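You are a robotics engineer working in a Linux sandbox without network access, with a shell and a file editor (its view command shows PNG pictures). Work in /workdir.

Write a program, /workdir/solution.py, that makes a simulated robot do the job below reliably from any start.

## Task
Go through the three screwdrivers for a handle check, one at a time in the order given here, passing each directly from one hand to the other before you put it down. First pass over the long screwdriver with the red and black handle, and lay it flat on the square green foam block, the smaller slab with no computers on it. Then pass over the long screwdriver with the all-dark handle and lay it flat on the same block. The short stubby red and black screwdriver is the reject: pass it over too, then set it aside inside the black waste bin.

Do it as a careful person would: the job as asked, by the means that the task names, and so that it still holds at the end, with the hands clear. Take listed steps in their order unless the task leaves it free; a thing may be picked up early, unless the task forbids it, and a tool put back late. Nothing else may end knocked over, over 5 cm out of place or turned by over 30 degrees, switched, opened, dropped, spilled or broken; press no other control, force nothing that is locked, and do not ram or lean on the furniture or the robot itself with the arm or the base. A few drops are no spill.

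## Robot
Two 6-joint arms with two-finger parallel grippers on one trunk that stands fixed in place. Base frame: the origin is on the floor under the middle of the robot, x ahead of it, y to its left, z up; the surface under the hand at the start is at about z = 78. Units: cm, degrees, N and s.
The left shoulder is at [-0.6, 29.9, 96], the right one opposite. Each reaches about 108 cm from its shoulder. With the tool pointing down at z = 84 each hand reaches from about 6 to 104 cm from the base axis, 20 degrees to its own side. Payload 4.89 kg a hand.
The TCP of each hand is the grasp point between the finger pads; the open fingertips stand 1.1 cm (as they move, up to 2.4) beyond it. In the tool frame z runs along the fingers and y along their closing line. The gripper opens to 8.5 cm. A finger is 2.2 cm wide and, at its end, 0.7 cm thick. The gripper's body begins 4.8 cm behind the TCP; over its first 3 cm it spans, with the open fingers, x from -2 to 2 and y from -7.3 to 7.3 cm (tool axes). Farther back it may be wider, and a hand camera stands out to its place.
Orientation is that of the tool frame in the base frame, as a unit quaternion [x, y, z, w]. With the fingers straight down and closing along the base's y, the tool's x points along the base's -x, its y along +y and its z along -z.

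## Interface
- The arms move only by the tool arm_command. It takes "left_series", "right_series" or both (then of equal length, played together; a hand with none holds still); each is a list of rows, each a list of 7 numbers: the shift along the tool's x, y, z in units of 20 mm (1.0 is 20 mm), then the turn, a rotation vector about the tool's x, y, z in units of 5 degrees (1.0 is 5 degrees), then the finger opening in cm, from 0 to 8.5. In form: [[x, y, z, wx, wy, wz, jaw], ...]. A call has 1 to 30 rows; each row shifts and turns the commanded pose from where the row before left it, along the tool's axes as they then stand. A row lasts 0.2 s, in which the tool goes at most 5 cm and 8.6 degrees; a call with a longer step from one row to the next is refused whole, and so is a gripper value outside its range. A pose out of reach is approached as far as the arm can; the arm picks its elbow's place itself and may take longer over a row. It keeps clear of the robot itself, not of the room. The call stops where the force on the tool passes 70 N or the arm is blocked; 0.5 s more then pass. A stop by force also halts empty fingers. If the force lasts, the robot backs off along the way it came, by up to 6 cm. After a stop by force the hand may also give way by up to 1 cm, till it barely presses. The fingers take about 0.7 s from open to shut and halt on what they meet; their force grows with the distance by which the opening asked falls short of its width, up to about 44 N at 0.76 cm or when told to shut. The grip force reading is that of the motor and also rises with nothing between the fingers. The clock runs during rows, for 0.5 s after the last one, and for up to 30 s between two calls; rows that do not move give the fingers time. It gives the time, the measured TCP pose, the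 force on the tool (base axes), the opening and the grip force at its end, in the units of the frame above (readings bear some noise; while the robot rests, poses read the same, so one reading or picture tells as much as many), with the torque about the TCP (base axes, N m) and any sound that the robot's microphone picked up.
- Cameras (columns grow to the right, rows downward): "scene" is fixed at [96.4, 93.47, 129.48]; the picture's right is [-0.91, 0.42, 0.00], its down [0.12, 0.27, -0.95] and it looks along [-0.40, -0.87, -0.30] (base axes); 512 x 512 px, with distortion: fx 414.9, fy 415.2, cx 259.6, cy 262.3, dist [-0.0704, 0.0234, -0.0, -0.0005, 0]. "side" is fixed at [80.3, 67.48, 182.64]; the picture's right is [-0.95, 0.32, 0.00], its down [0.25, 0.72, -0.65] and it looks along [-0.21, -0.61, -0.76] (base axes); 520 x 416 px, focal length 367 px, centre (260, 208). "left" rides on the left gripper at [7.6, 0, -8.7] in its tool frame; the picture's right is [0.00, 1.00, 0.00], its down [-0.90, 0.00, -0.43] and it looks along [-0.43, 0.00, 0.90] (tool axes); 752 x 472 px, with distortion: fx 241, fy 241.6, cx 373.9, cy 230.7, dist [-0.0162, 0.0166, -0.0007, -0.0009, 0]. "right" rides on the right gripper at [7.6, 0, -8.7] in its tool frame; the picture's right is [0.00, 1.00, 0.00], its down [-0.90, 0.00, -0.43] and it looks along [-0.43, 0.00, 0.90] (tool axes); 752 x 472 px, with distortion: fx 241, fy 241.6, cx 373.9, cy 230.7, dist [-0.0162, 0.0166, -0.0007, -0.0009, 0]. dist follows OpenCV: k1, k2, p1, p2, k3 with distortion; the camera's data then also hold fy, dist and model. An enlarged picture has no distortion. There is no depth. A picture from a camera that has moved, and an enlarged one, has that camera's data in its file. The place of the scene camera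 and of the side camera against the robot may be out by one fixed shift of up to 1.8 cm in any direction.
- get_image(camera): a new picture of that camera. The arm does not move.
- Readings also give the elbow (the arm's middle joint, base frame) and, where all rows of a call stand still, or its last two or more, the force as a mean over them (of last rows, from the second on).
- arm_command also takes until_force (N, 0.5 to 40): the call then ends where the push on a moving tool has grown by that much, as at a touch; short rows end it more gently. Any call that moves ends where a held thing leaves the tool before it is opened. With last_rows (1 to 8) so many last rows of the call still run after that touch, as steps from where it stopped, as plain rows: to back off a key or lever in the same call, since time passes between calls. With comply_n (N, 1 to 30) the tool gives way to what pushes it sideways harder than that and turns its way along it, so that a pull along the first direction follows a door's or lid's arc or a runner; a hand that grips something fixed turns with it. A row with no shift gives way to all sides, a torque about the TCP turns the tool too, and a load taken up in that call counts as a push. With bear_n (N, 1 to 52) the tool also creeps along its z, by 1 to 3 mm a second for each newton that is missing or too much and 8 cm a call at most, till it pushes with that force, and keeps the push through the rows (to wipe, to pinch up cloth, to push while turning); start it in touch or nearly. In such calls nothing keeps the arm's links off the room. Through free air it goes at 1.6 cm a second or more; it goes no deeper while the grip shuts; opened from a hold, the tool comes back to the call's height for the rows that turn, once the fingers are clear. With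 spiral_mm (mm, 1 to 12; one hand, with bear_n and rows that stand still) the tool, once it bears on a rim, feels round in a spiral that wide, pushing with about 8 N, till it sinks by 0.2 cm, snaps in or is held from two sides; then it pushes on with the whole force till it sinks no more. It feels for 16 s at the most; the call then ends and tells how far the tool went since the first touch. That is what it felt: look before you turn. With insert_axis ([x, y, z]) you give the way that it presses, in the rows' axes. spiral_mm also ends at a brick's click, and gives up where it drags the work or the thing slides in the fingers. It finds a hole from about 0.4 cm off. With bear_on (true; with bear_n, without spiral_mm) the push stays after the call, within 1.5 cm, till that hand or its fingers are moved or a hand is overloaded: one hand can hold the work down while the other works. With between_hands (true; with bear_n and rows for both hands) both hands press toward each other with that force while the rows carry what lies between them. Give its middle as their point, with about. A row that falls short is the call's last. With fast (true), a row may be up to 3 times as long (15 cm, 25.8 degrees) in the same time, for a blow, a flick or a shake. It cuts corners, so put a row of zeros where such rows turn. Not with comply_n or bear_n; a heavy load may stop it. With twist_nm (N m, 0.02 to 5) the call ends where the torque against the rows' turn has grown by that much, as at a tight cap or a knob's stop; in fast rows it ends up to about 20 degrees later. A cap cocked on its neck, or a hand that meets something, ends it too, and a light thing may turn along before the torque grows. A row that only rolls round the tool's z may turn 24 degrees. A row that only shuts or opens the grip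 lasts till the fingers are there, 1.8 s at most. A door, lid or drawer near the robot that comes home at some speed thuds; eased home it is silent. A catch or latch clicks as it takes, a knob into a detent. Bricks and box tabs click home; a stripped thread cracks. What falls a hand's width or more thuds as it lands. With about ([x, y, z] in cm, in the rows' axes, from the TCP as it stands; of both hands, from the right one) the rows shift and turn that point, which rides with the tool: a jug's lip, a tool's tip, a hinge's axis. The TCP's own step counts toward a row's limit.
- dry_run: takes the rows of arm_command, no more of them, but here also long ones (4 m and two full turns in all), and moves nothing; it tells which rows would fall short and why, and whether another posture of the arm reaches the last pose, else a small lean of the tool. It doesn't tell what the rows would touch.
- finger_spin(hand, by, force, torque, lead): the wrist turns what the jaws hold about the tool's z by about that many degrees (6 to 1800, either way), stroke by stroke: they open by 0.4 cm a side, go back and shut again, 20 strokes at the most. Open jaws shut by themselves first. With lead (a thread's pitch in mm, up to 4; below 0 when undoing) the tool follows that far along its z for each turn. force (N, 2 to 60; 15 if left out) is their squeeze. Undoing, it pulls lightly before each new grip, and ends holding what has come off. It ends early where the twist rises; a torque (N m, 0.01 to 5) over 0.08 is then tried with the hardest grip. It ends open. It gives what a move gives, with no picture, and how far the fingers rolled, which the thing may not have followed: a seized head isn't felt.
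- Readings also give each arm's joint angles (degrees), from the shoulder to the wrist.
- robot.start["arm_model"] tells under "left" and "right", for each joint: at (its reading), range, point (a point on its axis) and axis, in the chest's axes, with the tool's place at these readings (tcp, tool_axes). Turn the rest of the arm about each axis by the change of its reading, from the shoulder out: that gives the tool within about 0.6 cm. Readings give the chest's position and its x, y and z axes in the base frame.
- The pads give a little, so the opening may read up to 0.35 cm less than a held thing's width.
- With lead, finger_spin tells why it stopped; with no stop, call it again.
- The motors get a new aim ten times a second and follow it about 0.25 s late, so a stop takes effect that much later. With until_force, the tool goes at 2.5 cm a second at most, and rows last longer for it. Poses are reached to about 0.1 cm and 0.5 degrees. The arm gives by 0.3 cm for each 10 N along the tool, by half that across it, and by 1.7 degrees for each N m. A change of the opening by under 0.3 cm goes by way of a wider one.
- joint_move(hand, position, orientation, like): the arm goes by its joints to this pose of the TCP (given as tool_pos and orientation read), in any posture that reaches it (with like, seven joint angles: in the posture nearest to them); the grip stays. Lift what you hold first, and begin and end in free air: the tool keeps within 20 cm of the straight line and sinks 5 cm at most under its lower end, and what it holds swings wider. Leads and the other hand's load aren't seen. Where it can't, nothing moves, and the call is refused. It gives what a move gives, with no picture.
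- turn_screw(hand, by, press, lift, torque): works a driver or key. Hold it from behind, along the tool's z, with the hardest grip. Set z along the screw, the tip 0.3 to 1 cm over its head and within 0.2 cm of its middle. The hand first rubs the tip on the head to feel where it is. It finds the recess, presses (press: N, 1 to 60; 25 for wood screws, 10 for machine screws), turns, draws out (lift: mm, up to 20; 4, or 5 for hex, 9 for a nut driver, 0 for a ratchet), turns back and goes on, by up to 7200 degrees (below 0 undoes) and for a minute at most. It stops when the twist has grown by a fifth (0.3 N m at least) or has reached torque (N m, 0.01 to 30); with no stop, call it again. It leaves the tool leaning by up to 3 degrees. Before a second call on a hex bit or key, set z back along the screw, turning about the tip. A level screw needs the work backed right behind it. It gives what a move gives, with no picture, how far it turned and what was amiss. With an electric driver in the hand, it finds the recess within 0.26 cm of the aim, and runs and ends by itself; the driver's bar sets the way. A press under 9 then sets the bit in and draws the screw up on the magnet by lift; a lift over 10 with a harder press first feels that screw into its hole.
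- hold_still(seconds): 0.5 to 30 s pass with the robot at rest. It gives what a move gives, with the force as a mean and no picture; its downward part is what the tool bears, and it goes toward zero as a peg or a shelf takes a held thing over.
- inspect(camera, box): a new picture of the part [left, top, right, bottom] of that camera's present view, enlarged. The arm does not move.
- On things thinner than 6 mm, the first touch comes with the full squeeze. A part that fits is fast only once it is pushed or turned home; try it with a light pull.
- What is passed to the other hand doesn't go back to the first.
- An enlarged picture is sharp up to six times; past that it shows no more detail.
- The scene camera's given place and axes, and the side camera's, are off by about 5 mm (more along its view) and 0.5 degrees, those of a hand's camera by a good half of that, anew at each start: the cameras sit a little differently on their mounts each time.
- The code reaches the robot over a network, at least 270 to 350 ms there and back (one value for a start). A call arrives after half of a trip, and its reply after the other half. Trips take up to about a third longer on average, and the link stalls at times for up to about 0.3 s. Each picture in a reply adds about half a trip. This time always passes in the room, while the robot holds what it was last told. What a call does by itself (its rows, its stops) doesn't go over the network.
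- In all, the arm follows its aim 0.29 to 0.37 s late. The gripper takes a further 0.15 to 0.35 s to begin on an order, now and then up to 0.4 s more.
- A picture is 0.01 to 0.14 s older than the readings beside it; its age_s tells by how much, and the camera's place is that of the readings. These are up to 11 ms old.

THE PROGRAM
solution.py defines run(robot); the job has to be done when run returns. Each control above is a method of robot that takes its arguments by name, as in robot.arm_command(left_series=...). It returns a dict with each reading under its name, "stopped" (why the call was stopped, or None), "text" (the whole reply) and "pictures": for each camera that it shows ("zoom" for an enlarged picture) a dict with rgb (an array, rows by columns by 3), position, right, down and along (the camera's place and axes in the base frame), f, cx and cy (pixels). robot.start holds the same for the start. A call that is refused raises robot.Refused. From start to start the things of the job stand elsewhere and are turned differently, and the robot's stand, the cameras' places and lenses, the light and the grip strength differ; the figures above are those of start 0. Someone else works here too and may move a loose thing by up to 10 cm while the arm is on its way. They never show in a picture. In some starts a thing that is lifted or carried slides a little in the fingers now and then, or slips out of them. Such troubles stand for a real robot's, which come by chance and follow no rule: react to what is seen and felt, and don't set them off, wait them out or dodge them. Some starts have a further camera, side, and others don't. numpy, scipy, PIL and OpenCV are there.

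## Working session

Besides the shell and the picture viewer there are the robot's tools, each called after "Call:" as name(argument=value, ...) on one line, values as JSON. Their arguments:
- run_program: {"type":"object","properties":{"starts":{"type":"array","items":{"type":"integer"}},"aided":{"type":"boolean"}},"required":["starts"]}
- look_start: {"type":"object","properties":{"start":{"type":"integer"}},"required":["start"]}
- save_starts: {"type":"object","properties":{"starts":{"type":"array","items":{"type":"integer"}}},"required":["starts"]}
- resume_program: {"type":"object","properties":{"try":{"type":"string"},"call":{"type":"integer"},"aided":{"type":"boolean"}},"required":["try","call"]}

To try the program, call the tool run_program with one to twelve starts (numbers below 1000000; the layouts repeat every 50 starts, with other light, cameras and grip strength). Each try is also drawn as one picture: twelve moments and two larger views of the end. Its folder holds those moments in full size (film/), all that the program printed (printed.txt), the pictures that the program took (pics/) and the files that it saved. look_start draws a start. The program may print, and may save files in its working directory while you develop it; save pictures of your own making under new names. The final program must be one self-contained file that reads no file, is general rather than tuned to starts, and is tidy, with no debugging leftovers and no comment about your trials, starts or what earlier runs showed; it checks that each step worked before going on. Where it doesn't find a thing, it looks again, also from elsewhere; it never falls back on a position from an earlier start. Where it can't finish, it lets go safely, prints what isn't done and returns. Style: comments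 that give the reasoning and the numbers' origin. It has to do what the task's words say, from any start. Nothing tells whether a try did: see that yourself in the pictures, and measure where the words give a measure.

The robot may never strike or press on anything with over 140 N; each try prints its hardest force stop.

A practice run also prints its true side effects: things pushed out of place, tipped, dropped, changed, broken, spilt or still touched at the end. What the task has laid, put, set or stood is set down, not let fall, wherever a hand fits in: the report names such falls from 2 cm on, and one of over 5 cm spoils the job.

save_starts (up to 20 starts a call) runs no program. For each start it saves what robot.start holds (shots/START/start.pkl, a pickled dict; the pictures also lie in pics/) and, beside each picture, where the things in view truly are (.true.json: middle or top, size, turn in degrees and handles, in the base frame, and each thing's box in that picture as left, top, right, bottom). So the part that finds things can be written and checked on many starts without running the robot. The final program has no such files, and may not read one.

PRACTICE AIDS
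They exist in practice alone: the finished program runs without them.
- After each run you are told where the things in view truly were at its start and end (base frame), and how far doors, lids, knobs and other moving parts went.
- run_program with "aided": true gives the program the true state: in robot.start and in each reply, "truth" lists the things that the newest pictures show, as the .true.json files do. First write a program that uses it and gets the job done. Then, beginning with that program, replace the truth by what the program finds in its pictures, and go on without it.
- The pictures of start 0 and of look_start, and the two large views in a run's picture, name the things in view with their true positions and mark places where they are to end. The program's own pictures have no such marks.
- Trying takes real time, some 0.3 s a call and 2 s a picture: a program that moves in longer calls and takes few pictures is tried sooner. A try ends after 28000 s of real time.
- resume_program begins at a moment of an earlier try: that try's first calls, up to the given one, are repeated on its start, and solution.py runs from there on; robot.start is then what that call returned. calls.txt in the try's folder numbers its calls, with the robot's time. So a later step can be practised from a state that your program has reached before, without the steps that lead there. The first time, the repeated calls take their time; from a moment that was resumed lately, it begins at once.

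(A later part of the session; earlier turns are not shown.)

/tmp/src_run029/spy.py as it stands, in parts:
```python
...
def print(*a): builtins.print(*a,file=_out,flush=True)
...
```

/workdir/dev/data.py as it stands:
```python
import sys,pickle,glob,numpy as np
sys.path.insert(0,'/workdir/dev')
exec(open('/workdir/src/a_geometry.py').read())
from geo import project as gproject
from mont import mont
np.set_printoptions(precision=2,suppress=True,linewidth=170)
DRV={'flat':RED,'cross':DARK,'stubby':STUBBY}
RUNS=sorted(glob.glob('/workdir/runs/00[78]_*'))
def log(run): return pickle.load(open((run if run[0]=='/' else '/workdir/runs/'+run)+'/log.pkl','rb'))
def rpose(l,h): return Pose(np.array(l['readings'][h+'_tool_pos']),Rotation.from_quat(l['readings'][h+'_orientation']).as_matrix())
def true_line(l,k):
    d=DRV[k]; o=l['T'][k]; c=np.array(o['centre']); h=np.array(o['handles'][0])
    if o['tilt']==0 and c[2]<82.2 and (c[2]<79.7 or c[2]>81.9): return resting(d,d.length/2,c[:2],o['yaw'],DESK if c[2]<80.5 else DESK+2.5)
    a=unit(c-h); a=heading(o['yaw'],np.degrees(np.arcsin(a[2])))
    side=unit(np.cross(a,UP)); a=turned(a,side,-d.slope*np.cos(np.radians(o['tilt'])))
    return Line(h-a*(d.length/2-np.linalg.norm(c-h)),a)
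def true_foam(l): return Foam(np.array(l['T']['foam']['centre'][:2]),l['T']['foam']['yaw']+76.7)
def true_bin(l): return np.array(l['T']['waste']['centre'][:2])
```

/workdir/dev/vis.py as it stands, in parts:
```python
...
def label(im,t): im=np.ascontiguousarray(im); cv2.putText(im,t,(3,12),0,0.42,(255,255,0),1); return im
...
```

Call:
run_program(starts=[349,391,442,494,546,603,657,712,773,828,883,936])

```text
start 349: the program ran to its end; ended at 348 s after 133 calls; force stops 0; side effects: none; picture: runs/031_start349/film.png
truly, at the start (base frame, cm): flat screwdriver middle [63.0, 36.0, 79.5], turned 90.0 degrees; foam block middle [86.9, 2.7, 79.2], turned 3.0 degrees; cross screwdriver middle [58.0, -32.0, 79.5], turned 90.0 degrees; stubby screwdriver middle [51.0, -20.6, 79.6], turned -79.0 degrees; waste bin middle [75.1, -39.5, 91.5], turned 172.0 degrees
truly, at the end (base frame, cm): flat screwdriver middle [85.2, 6.5, 82.0], turned 170.0 degrees; foam block middle [87.0, 2.8, 79.2], turned 3.0 degrees; cross screwdriver middle [88.1, -1.1, 82.0], turned -11.0 degrees; stubby screwdriver middle [69.6, -40.8, 81.6], turned -150.0 degrees; waste bin middle [75.1, -39.5, 91.5], turned 172.0 degrees; network cable middle [50.3, 14.6, 78.3]
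truly, parts that move: yellow cable a-end plug latch turns from 0 (shut) to 4 (open) degrees: -0 at the start, -0 to -0 on the way, -0 at the end; node 1 power button slides from 0 (shut) to 1 (open) mm: -0 at the start, -0 to -0 on the way, -0 at the end; yellow cable b-end plug latch turns from 0 (shut) to 4 (open) degrees: -0 at the start, -0 to -0 on the way, -0 at the end; charge level button slides from 0 (shut) to 1 (open) mm: -0 at the start, -0 to -0 on the way, -0 at the end; node 1 cooling fan turns from 0 (shut) to 360 (open) degrees: -0 at the start, -0 to -0 on the way, -0 at the end
All three were passed over; the long ones lie on the block, the stubby is in the bin.

start 391: the program ran to its end; ended at 349 s after 137 calls; force stops 0; side effects: none; picture: runs/031_start391/film.png
truly, at the start (base frame, cm): flat screwdriver middle [52.1, 34.4, 79.5], turned -178.0 degrees; foam block middle [62.4, 6.0, 79.2], turned 170.0 degrees; cross screwdriver middle [53.3, -31.8, 79.5], turned 55.0 degrees; stubby screwdriver middle [47.8, -15.3, 79.6], turned 116.0 degrees; waste bin middle [77.9, -40.5, 91.5], turned -12.0 degrees
truly, at the end (base frame, cm): flat screwdriver middle [59.0, 6.7, 82.0], turned -116.0 degrees; foam block middle [62.4, 6.1, 79.2], turned 170.0 degrees; cross screwdriver middle [65.9, 5.8, 82.0], turned 68.0 degrees; stubby screwdriver middle [72.8, -42.5, 81.6], turned -146.0 degrees; waste bin middle [77.9, -40.5, 91.5], turned -12.0 degrees
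truly, parts that move: node 1 cooling fan turns from 0 (shut) to 360 (open) degrees: -0 at the start, -0 to -0 on the way, -0 at the end; yellow cable b-end plug latch turns from 0 (shut) to 4 (open) degrees: -0 at the start, -0 to -0 on the way, -0 at the end; yellow cable a-end plug latch turns from 0 (shut) to 4 (open) degrees: -0 at the start, -0 to -0 on the way, -0 at the end; node 1 power button slides from 0 (shut) to 1 (open) mm: -0 at the start, -0 to -0 on the way, -0 at the end; monitor power button slides from 0 (shut) to 2 (open) mm: -0 at the start, -0 to -0 on the way, -0 at the end
All three were passed over; the long ones lie on the block, the stubby is in the bin.

start 442: the program ran to its end; ended at 345 s after 134 calls; force stops 0; side effects: none; picture: runs/031_start442/film.png
truly, at the start (base frame, cm): flat screwdriver middle [65.1, 28.1, 79.5], turned 90.0 degrees; foam block middle [75.9, -0.6, 79.2], turned -160.0 degrees; cross screwdriver middle [54.1, -35.0, 79.5], turned 107.0 degrees; stubby screwdriver middle [47.7, -19.2, 79.6], turned -25.0 degrees; waste bin middle [79.0, -36.0, 91.5], turned -151.0 degrees
truly, at the end (base frame, cm): flat screwdriver middle [78.8, 0.1, 82.0], turned 96.0 degrees; foam block middle [75.8, -0.6, 79.2], turned -160.0 degrees; cross screwdriver middle [71.9, -0.1, 82.0], turned 98.0 degrees; stubby screwdriver middle [73.9, -38.6, 81.6], turned -138.0 degrees; waste bin middle [79.0, -36.0, 91.5], turned -151.0 degrees; network cable middle [50.3, 14.6, 78.3]
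truly, parts that move: yellow cable a-end plug latch turns from 0 (shut) to 4 (open) degrees: -0 at the start, -0 to -0 on the way, -0 at the end; node 1 power button slides from 0 (shut) to 1 (open) mm: -0 at the start, -0 to -0 on the way, -0 at the end; yellow cable b-end plug latch turns from 0 (shut) to 4 (open) degrees: -0 at the start, -0 to -0 on the way, -0 at the end; charge level button slides from 0 (shut) to 1 (open) mm: -0 at the start, -0 to -0 on the way, -0 at the end
All three were passed over; the long ones lie on the block, the stubby is in the bin.

start 494: the program ran to its end; ended at 360 s after 139 calls; force stops 0; side effects: none; picture: runs/031_start494/film.png
truly, at the start (base frame, cm): flat screwdriver middle [63.0, 31.0, 79.5], turned 90.0 degrees; foam block middle [81.8, -5.6, 79.2], turned -131.0 degrees; cross screwdriver middle [57.5, -44.0, 79.5], turned -110.0 degrees; stubby screwdriver middle [47.0, -28.9, 79.6], turned -110.0 degrees; waste bin middle [83.9, -40.9, 91.5], turned 97.0 degrees
truly, at the end (base frame, cm): flat screwdriver middle [84.0, -3.1, 82.0], turned 126.0 degrees; foam block middle [81.8, -5.6, 79.2], turned -131.0 degrees; cross screwdriver middle [78.4, -6.7, 82.0], turned 124.0 degrees; stubby screwdriver middle [78.6, -42.1, 81.5], turned -151.0 degrees; waste bin middle [83.9, -40.9, 91.5], turned 97.0 degrees
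truly, parts that move: yellow cable a-end plug latch turns from 0 (shut) to 4 (open) degrees: -0 at the start, -0 to -0 on the way, -0 at the end; node 1 power button slides from 0 (shut) to 1 (open) mm: -0 at the start, -0 to -0 on the way, -0 at the end; charge level button slides from 0 (shut) to 1 (open) mm: -0 at the start, -0 to -0 on the way, -0 at the end; yellow cable b-end plug latch turns from 0 (shut) to 4 (open) degrees: -0 at the start, -0 to -0 on the way, -0 at the end; monitor power button slides from 0 (shut) to 2 (open) mm: -0 at the start, -0 to -0 on the way, -0 at the end
All three were passed over; the long ones lie on the block, the stubby is in the bin.

start 546: the program ran to its end; ended at 349 s after 134 calls; force stops 0; side effects: none; picture: runs/031_start546/film.png
truly, at the start (base frame, cm): flat screwdriver middle [63.0, 36.0, 79.5], turned 90.0 degrees; foam block middle [75.7, 4.5, 79.2], turned 85.0 degrees; cross screwdriver middle [50.5, -36.7, 79.5], turned -175.0 degrees; stubby screwdriver middle [47.6, -25.1, 79.6], turned 20.0 degrees; waste bin middle [79.4, -31.1, 91.5], turned 78.0 degrees
truly, at the end (base frame, cm): flat screwdriver middle [75.8, 7.7, 82.0], turned 162.0 degrees; foam block middle [75.7, 4.6, 79.2], turned 85.0 degrees; cross screwdriver middle [75.4, 0.3, 82.0], turned -23.0 degrees; stubby screwdriver middle [73.6, -31.8, 82.0], turned -151.0 degrees; waste bin middle [79.4, -31.1, 91.5], turned 78.0 degrees; network cable middle [50.3, 14.6, 78.3]
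truly, parts that move: yellow cable a-end plug latch turns from 0 (shut) to 4 (open) degrees: -0 at the start, -0 to -0 on the way, -0 at the end; node 1 power button slides from 0 (shut) to 1 (open) mm: -0 at the start, -0 to -0 on the way, -0 at the end; yellow cable b-end plug latch turns from 0 (shut) to 4 (open) degrees: -0 at the start, -0 to -0 on the way, -0 at the end; monitor power button slides from 0 (shut) to 2 (open) mm: -0 at the start, -0 to -0 on the way, -0 at the end
All three were passed over; the long ones lie on the block, the stubby is in the bin.

start 603: the program ran to its end; ended at 338 s after 133 calls; force stops 0; side effects: none; picture: runs/031_start603/film.png
truly, at the start (base frame, cm): flat screwdriver middle [54.8, 22.6, 79.5], turned -80.0 degrees; foam block middle [75.4, 1.8, 79.2], turned -167.0 degrees; cross screwdriver middle [51.1, -39.6, 79.5], turned 71.0 degrees; stubby screwdriver middle [41.0, -15.1, 79.6], turned -112.0 degrees; waste bin middle [76.4, -34.1, 91.5], turned -162.0 degrees
truly, at the end (base frame, cm): flat screwdriver middle [71.8, 3.3, 82.0], turned 88.0 degrees; foam block middle [75.5, 1.9, 79.2], turned -167.0 degrees; cross screwdriver middle [78.8, 3.4, 82.0], turned 87.0 degrees; stubby screwdriver middle [71.1, -35.9, 81.6], turned -150.0 degrees; waste bin middle [76.4, -34.1, 91.5], turned -162.0 degrees; network cable middle [45.3, 14.6, 78.3]
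truly, parts that move: yellow cable b-end plug latch turns from 0 (shut) to 4 (open) degrees: -0 at the start, -0 to -0 on the way, -0 at the end; yellow cable a-end plug latch turns from 0 (shut) to 4 (open) degrees: -0 at the start, -0 to -0 on the way, -0 at the end; charge level button slides from 0 (shut) to 1 (open) mm: -0 at the start, -0 to -0 on the way, -0 at the end; monitor power button slides from 0 (shut) to 2 (open) mm: -0 at the start, -0 to -0 on the way, -0 at the end
All three were passed over; the long ones lie on the block, the stubby is in the bin.

start 657: the program ran to its end; ended at 357 s after 137 calls; force stops 0; side effects: none; picture: runs/031_start657/film.png
truly, at the start (base frame, cm): flat screwdriver middle [56.7, 42.6, 79.5], turned -147.0 degrees; foam block middle [70.9, 3.0, 79.2], turned -80.0 degrees; cross screwdriver middle [52.9, -33.9, 79.5], turned 36.0 degrees; stubby screwdriver middle [44.3, -13.5, 79.6], turned 65.0 degrees; waste bin middle [80.0, -31.4, 91.5], turned 92.0 degrees
truly, at the end (base frame, cm): flat screwdriver middle [69.8, 6.5, 82.0], turned 178.0 degrees; foam block middle [70.9, 2.9, 79.2], turned -80.0 degrees; cross screwdriver middle [69.1, -0.2, 82.0], turned 176.0 degrees; stubby screwdriver middle [76.2, -33.8, 79.7], turned -141.0 degrees; waste bin middle [80.0, -31.4, 91.5], turned 92.0 degrees; network cable middle [50.3, 19.6, 78.3]
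truly, parts that move: power strip switch turns from -11 (shut) to 11 (open) degrees: -11 at the start, -11 to -11 on the way, -11 at the end; node 1 cooling fan turns from 0 (shut) to 360 (open) degrees: -0 at the start, -0 to -0 on the way, -0 at the end; yellow cable b-end plug latch turns from 0 (shut) to 4 (open) degrees: -0 at the start, -0 to -0 on the way, -0 at the end; yellow cable a-end plug latch turns from 0 (shut) to 4 (open) degrees: -0 at the start, -0 to -0 on the way, -0 at the end; charge level button slides from 0 (shut) to 1 (open) mm: -0 at the start, -0 to -0 on the way, -0 at the end; monitor power button slides from 0 (shut) to 2 (open) mm: -0 at the start, -0 to -0 on the way, -0 at the end
All three were passed over; the long ones lie on the block, the stubby is in the bin.

start 712: the program ran to its end; ended at 773 s after 329 calls; force stops 0; side effects: none; picture: runs/031_start712/film.png
truly, at the start (base frame, cm): flat screwdriver middle [61.5, 39.4, 79.5], turned -22.0 degrees; foam block middle [84.4, 2.4, 79.2], turned -116.0 degrees; cross screwdriver middle [65.7, -36.8, 79.5], turned 124.0 degrees; stubby screwdriver middle [56.4, -20.7, 79.6], turned -178.0 degrees; waste bin middle [87.0, -25.0, 91.5], turned 90.0 degrees
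truly, at the end (base frame, cm): flat screwdriver middle [81.4, 0.4, 81.8], turned 143.0 degrees; foam block middle [84.4, 2.4, 79.2], turned -116.0 degrees; cross screwdriver middle [85.6, 5.7, 82.0], turned 142.0 degrees; stubby screwdriver middle [82.4, -28.3, 81.5], turned -132.0 degrees; waste bin middle [87.0, -25.0, 91.5], turned 90.0 degrees; network cable middle [55.3, 19.6, 78.3]
truly, parts that move: yellow cable a-end plug latch turns from 0 (shut) to 4 (open) degrees: -0 at the start, -0 to -0 on the way, -0 at the end; yellow cable b-end plug latch turns from 0 (shut) to 4 (open) degrees: -0 at the start, -0 to -0 on the way, -0 at the end; charge level button slides from 0 (shut) to 1 (open) mm: -0 at the start, -0 to -0 on the way, -0 at the end
long red and black screwdriver: it slipped out of the left hand
long dark screwdriver: it doesn't lie well on the block
long dark screwdriver: it isn't where it was seen
long dark screwdriver: it isn't where it was seen
stubby screwdriver: it slipped out of the left hand
long dark screwdriver: it doesn't lie well on the block
long dark screwdriver: it isn't where it was seen
long dark screwdriver: it isn't where it was seen
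long dark screwdriver: it isn't where it was seen
long dark screwdriver: it isn't where it was seen
long dark screwdriver: it isn't where it was seen
All three were passed over; the long ones lie on the block, the stubby is in the bin.

start 773: the program ran to its end; ended at 333 s after 134 calls; force stops 0; side effects: none; picture: runs/031_start773/film.png
truly, at the start (base frame, cm): flat screwdriver middle [51.2, 32.3, 79.5], turned 14.0 degrees; foam block middle [65.0, -2.2, 79.2], turned 58.0 degrees; cross screwdriver middle [53.0, -37.0, 79.5], turned 90.0 degrees; stubby screwdriver middle [46.9, -26.8, 79.6], turned -75.0 degrees; waste bin middle [71.2, -44.7, 91.5], turned 82.0 degrees
truly, at the end (base frame, cm): flat screwdriver middle [65.9, 1.1, 82.0], turned 135.0 degrees; foam block middle [65.0, -2.2, 79.2], turned 58.0 degrees; cross screwdriver middle [63.0, -5.4, 82.0], turned -43.0 degrees; stubby screwdriver middle [65.6, -46.3, 81.8], turned -149.0 degrees; waste bin middle [71.2, -44.7, 91.5], turned 82.0 degrees
truly, parts that move: yellow cable a-end plug latch turns from 0 (shut) to 4 (open) degrees: -0 at the start, -0 to -0 on the way, -0 at the end; yellow cable b-end plug latch turns from 0 (shut) to 4 (open) degrees: -0 at the start, -0 to -0 on the way, -0 at the end; node 1 power button slides from 0 (shut) to 1 (open) mm: -0 at the start, -0 to -0 on the way, -0 at the end; charge level button slides from 0 (shut) to 1 (open) mm: -0 at the start, -0 to -0 on the way, -0 at the end
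All three were passed over; the long ones lie on the block, the stubby is in the bin.

start 828: the program ran to its end; ended at 360 s after 136 calls; force stops 0; side effects: none; picture: runs/031_start828/film.png
truly, at the start (base frame, cm): flat screwdriver middle [55.0, 43.0, 79.5], turned 132.0 degrees; foam block middle [75.6, 4.2, 79.2], turned 110.0 degrees; cross screwdriver middle [53.5, -30.9, 79.5], turned -111.0 degrees; stubby screwdriver middle [51.3, -8.4, 79.6], turned 158.0 degrees; waste bin middle [74.2, -33.3, 91.5], turned -177.0 degrees
truly, at the end (base frame, cm): flat screwdriver middle [72.8, 6.7, 82.0], turned -172.0 degrees; foam block middle [75.5, 4.2, 79.2], turned 110.0 degrees; cross screwdriver middle [74.3, 0.4, 82.0], turned -176.0 degrees; stubby screwdriver middle [68.6, -35.0, 82.1], turned -152.0 degrees; waste bin middle [74.2, -33.3, 91.5], turned -177.0 degrees; network cable middle [50.3, 19.6, 78.3]
truly, parts that move: node 1 cooling fan turns from 0 (shut) to 360 (open) degrees: -0 at the start, -0 to -0 on the way, -0 at the end; yellow cable b-end plug latch turns from 0 (shut) to 4 (open) degrees: -0 at the start, -0 to -0 on the way, -0 at the end; yellow cable a-end plug latch turns from 0 (shut) to 4 (open) degrees: -0 at the start, -0 to -0 on the way, -0 at the end; charge level button slides from 0 (shut) to 1 (open) mm: -0 at the start, -0 to -0 on the way, -0 at the end; node 1 power button slides from 0 (shut) to 1 (open) mm: -0 at the start, -0 to -0 on the way, -0 at the end
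All three were passed over; the long ones lie on the block, the stubby is in the bin.

start 883: the program ran to its end; ended at 356 s after 138 calls; force stops 0; side effects: none; picture: runs/031_start883/film.png
truly, at the start (base frame, cm): flat screwdriver middle [63.3, 29.7, 79.5], turned -87.0 degrees; foam block middle [74.6, -0.8, 79.2], turned -15.0 degrees; cross screwdriver middle [59.9, -36.2, 79.5], turned -88.0 degrees; stubby screwdriver middle [48.5, -24.3, 79.6], turned 156.0 degrees; waste bin middle [75.7, -29.3, 91.5], turned -93.0 degrees
truly, at the end (base frame, cm): flat screwdriver middle [72.2, 2.6, 82.0], turned 60.0 degrees; foam block middle [74.7, -0.8, 79.2], turned -15.0 degrees; cross screwdriver middle [76.6, -3.1, 82.0], turned -119.0 degrees; stubby screwdriver middle [71.0, -31.5, 81.2], turned -136.0 degrees; waste bin middle [75.7, -29.3, 91.5], turned -92.0 degrees; network cable middle [50.3, 14.6, 78.3]
truly, parts that move: node 1 cooling fan turns from 0 (shut) to 360 (open) degrees: -0 at the start, -0 to -0 on the way, -0 at the end; yellow cable b-end plug latch turns from 0 (shut) to 4 (open) degrees: -0 at the start, -0 to -0 on the way, -0 at the end; yellow cable a-end plug latch turns from 0 (shut) to 4 (open) degrees: -0 at the start, -0 to -0 on the way, -0 at the end; charge level button slides from 0 (shut) to 1 (open) mm: -0 at the start, -0 to -0 on the way, -0 at the end
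All three were passed over; the long ones lie on the block, the stubby is in the bin.

start 936: the program ran to its end; ended at 368 s after 135 calls; force stops 0; side effects: none; picture: runs/031_start936/film.png
truly, at the start (base frame, cm): flat screwdriver middle [63.0, 36.0, 79.5], turned 90.0 degrees; foam block middle [70.3, 4.7, 79.2], turned -93.0 degrees; cross screwdriver middle [55.7, -33.9, 79.5], turned -86.0 degrees; stubby screwdriver middle [45.7, -7.3, 79.6], turned 2.0 degrees; waste bin middle [78.8, -29.0, 91.5], turned -147.0 degrees
truly, at the end (base frame, cm): flat screwdriver middle [70.7, 8.3, 82.0], turned 164.0 degrees; foam block middle [70.3, 4.8, 79.2], turned -93.0 degrees; cross screwdriver middle [68.5, 2.0, 82.0], turned 164.0 degrees; stubby screwdriver middle [73.9, -31.5, 81.5], turned -138.0 degrees; waste bin middle [78.8, -29.0, 91.5], turned -147.0 degrees; network cable middle [50.3, 14.6, 78.3]
truly, parts that move: yellow cable a-end plug latch turns from 0 (shut) to 4 (open) degrees: -0 at the start, -0 to -0 on the way, -0 at the end; node 1 power button slides from 0 (shut) to 1 (open) mm: -0 at the start, -0 to -0 on the way, -0 at the end; yellow cable b-end plug latch turns from 0 (shut) to 4 (open) degrees: -0 at the start, -0 to -0 on the way, -0 at the end; node 1 cooling fan turns from 0 (shut) to 360 (open) degrees: -0 at the start, -0 to -0 on the way, -0 at the end; charge level button slides from 0 (shut) to 1 (open) mm: -0 at the start, -0 to -0 on the way, -0 at the end; monitor power button slides from 0 (shut) to 2 (open) mm: -0 at the start, -0 to -0 on the way, -0 at the end
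All three were passed over; the long ones lie on the block, the stubby is in the bin.
```

```bash
cd /workdir && grep -v "held\|    bin\|    foam\|took" runs/030_start201/out.txt | cut -c1-150 | sed -n '8,40p'
```

```text
    cand 45 flat e0.73 0.87 0.74 0.71 sh 0.6 0.11 [-0.6  0.2  0.  -1.7  0. ]
    cand 46 flat e0.44 0.4 0.34 sh 0.07 0.12 [  35.7    9.6   -2.5 -159.8    0. ]
    cand 47 flat e0.71 0.43 0.48 sh 0.17 0.6 [ 30.4  40.9  -2.6 -90.9   0. ]
    cand 48 flat e0.33 0.27 0.25 sh 0.12 0.15 [  39.    10.2   -2.6 -166.4   -0. ]
    cand 53 flat e0.94 0.86 0.73 0.68 sh 0.45 0.13 [-0.7  0.3 -0.  -0.4  0.1]
    cand 58 cross e1.13 0.91 0.82 sh 0.6 0.16 [-0.3 -0.   0.  -0.5  0. ]
    fit 62 pick cross/seen_again m0.72 c0.76 [-0.7 -0.5  0.   2.1  0. ]
hole -38.0 tilt 0
    letgo 81 right [64.08  1.04 92.7 ]
    block 89 m0.85 [-0.23  0.05] -0.5
   ! 91 214.6 lay cross stopped in row 12 (left hand): the force on the tool changed by as muc 3.2 8.48 [88.93, -6.11, 83.53] [52.07, -21.9, 122.1]
    letgo 93 left [88.94 -6.09 83.48]
    cand 99 cross e1.12 0.82 0.74 0.9 sh 0.15 0.6 [-0.2  0.4 -0.2 -2.3  0. ]
    cand 102 stubby e1.06 0.65 0.84 sh 0.07 0.44 [-0.3 -0.5  0.   0.   0.1]
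    fit 107 pick stubby/seen_again m0.80 c0.87 [ 0.   0.2 -0.  -2.1  0.1]
    letgo 124 left [54.1  10.41 92.2 ]
   ! 138 360.3 put_in_bin stopped in row 22 (right hand): the force on the tool changed by as mu 8.53 0.61 [52.04, 22.28, 121.95] [76.83, -36.98, 87.0
   ~ moved 140 put_in_bin stubby [77.9, -36.5, 82.9] -134.0 -> [75.4, -37.3, 81.8] -149.0 111
    letgo 140 right [ 76.83 -36.98  87.01]
    cand 147 flat e0.74 0.78 0.72 0.69 sh 0.6 0.23 [ 0.2  0.  -0.   3.   0. ]
    cand 148 flat e0.40 0.33 0.27 0.29 sh 0.13 0.13 [  4.1   7.2   0.  -68.2   0.2]
    cand 149 flat e0.72 0.64 0.78 0.72 sh 0.18 0.11 [  3.9   0.1   0.1 179.3   7.1]
    cand 154 flat e0.97 0.89 0.68 0.64 sh 0.31 0.17 [ 0.6  0.9 -0.1  0.4  0.3]
    cand 159 cross e1.14 0.82 0.76 0.91 sh 0.15 0.6 [-0.1  0.4 -0.3 -2.6  0. ]
All three were passed over; the long ones lie on the block, the stubby is in the bin.
end 412.2 {'flat': ([85.8, 0.7, 82.0], 180.0, 0), 'foam': ([87.2, -2.4, 79.2], -78.0, 0), 'cross': ([85.4, -6.2, 82.1], -178.0, 43), 'stubby': ([75.4,
```

```bash
cd /workdir/dev && cat > t_712.py <<'EOF'
from vis import *
import json,os
from PIL import Image
D='/workdir/runs/031_start712/pics/'
Z=sorted(f[:-4] for f in os.listdir(D) if f.endswith('zoom.png')); print(Z)
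ims=[label(cv2.resize(np.array(Image.open(D+z+'.png').convert('RGB')),(260,260)),z) for z in Z]
while len(ims)%5: ims.append(ims[0]*0)
Image.fromarray(np.vstack([np.hstack(ims[i:i+5]) for i in range(0,len(ims),5)])).save('m.png')
EOF
python t_712.py; grep inspect /workdir/runs/031_start712/calls.txt | awk '{printf "%s@%s ",$1,$2}'
```

```text
['006_zoom', '030_zoom', '082_zoom', '086_zoom', '133_zoom', '134_zoom', '135_zoom', '141_zoom', '142_zoom', '143_zoom', '154_zoom', '155_zoom', '156_zoom', '162_zoom', '163_zoom', '173_zoom', '174_zoom', '202_zoom', '203_zoom', '206_zoom', '228_zoom', '274_zoom', '278_zoom', '279_zoom', '280_zoom', '285_zoom', '286_zoom', '287_zoom', '288_zoom', '299_zoom', '300_zoom', '311_zoom', '312_zoom', '313_zoom', '324_zoom', '325_zoom', '337_zoom', '338_zoom', '349_zoom', '350_zoom', '351_zoom', '378_zoom', '379_zoom', '380_zoom']
5@9.9 23@47.4 62@136.6 65@142.2 104@228.9 105@230.1 106@231.1 111@242.5 112@244.6 113@245.9 122@267.4 123@268.6 124@270.4 129@281.9 130@283.6 139@305.7 140@307.0 165@360.9 166@361.8 169@367.7 188@417.4 230@549.6 233@555.8 234@556.8 235@558.3 240@569.2 241@570.9 242@572.3 243@573.8 253@597.3 254@598.4 264@626.2 265@627.4 266@628.3 276@656.3 277@657.5 288@685.3 289@686.5 300@715.6 301@716.6 302@717.6 327@770.7 328@771.9 329@772.9 
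```

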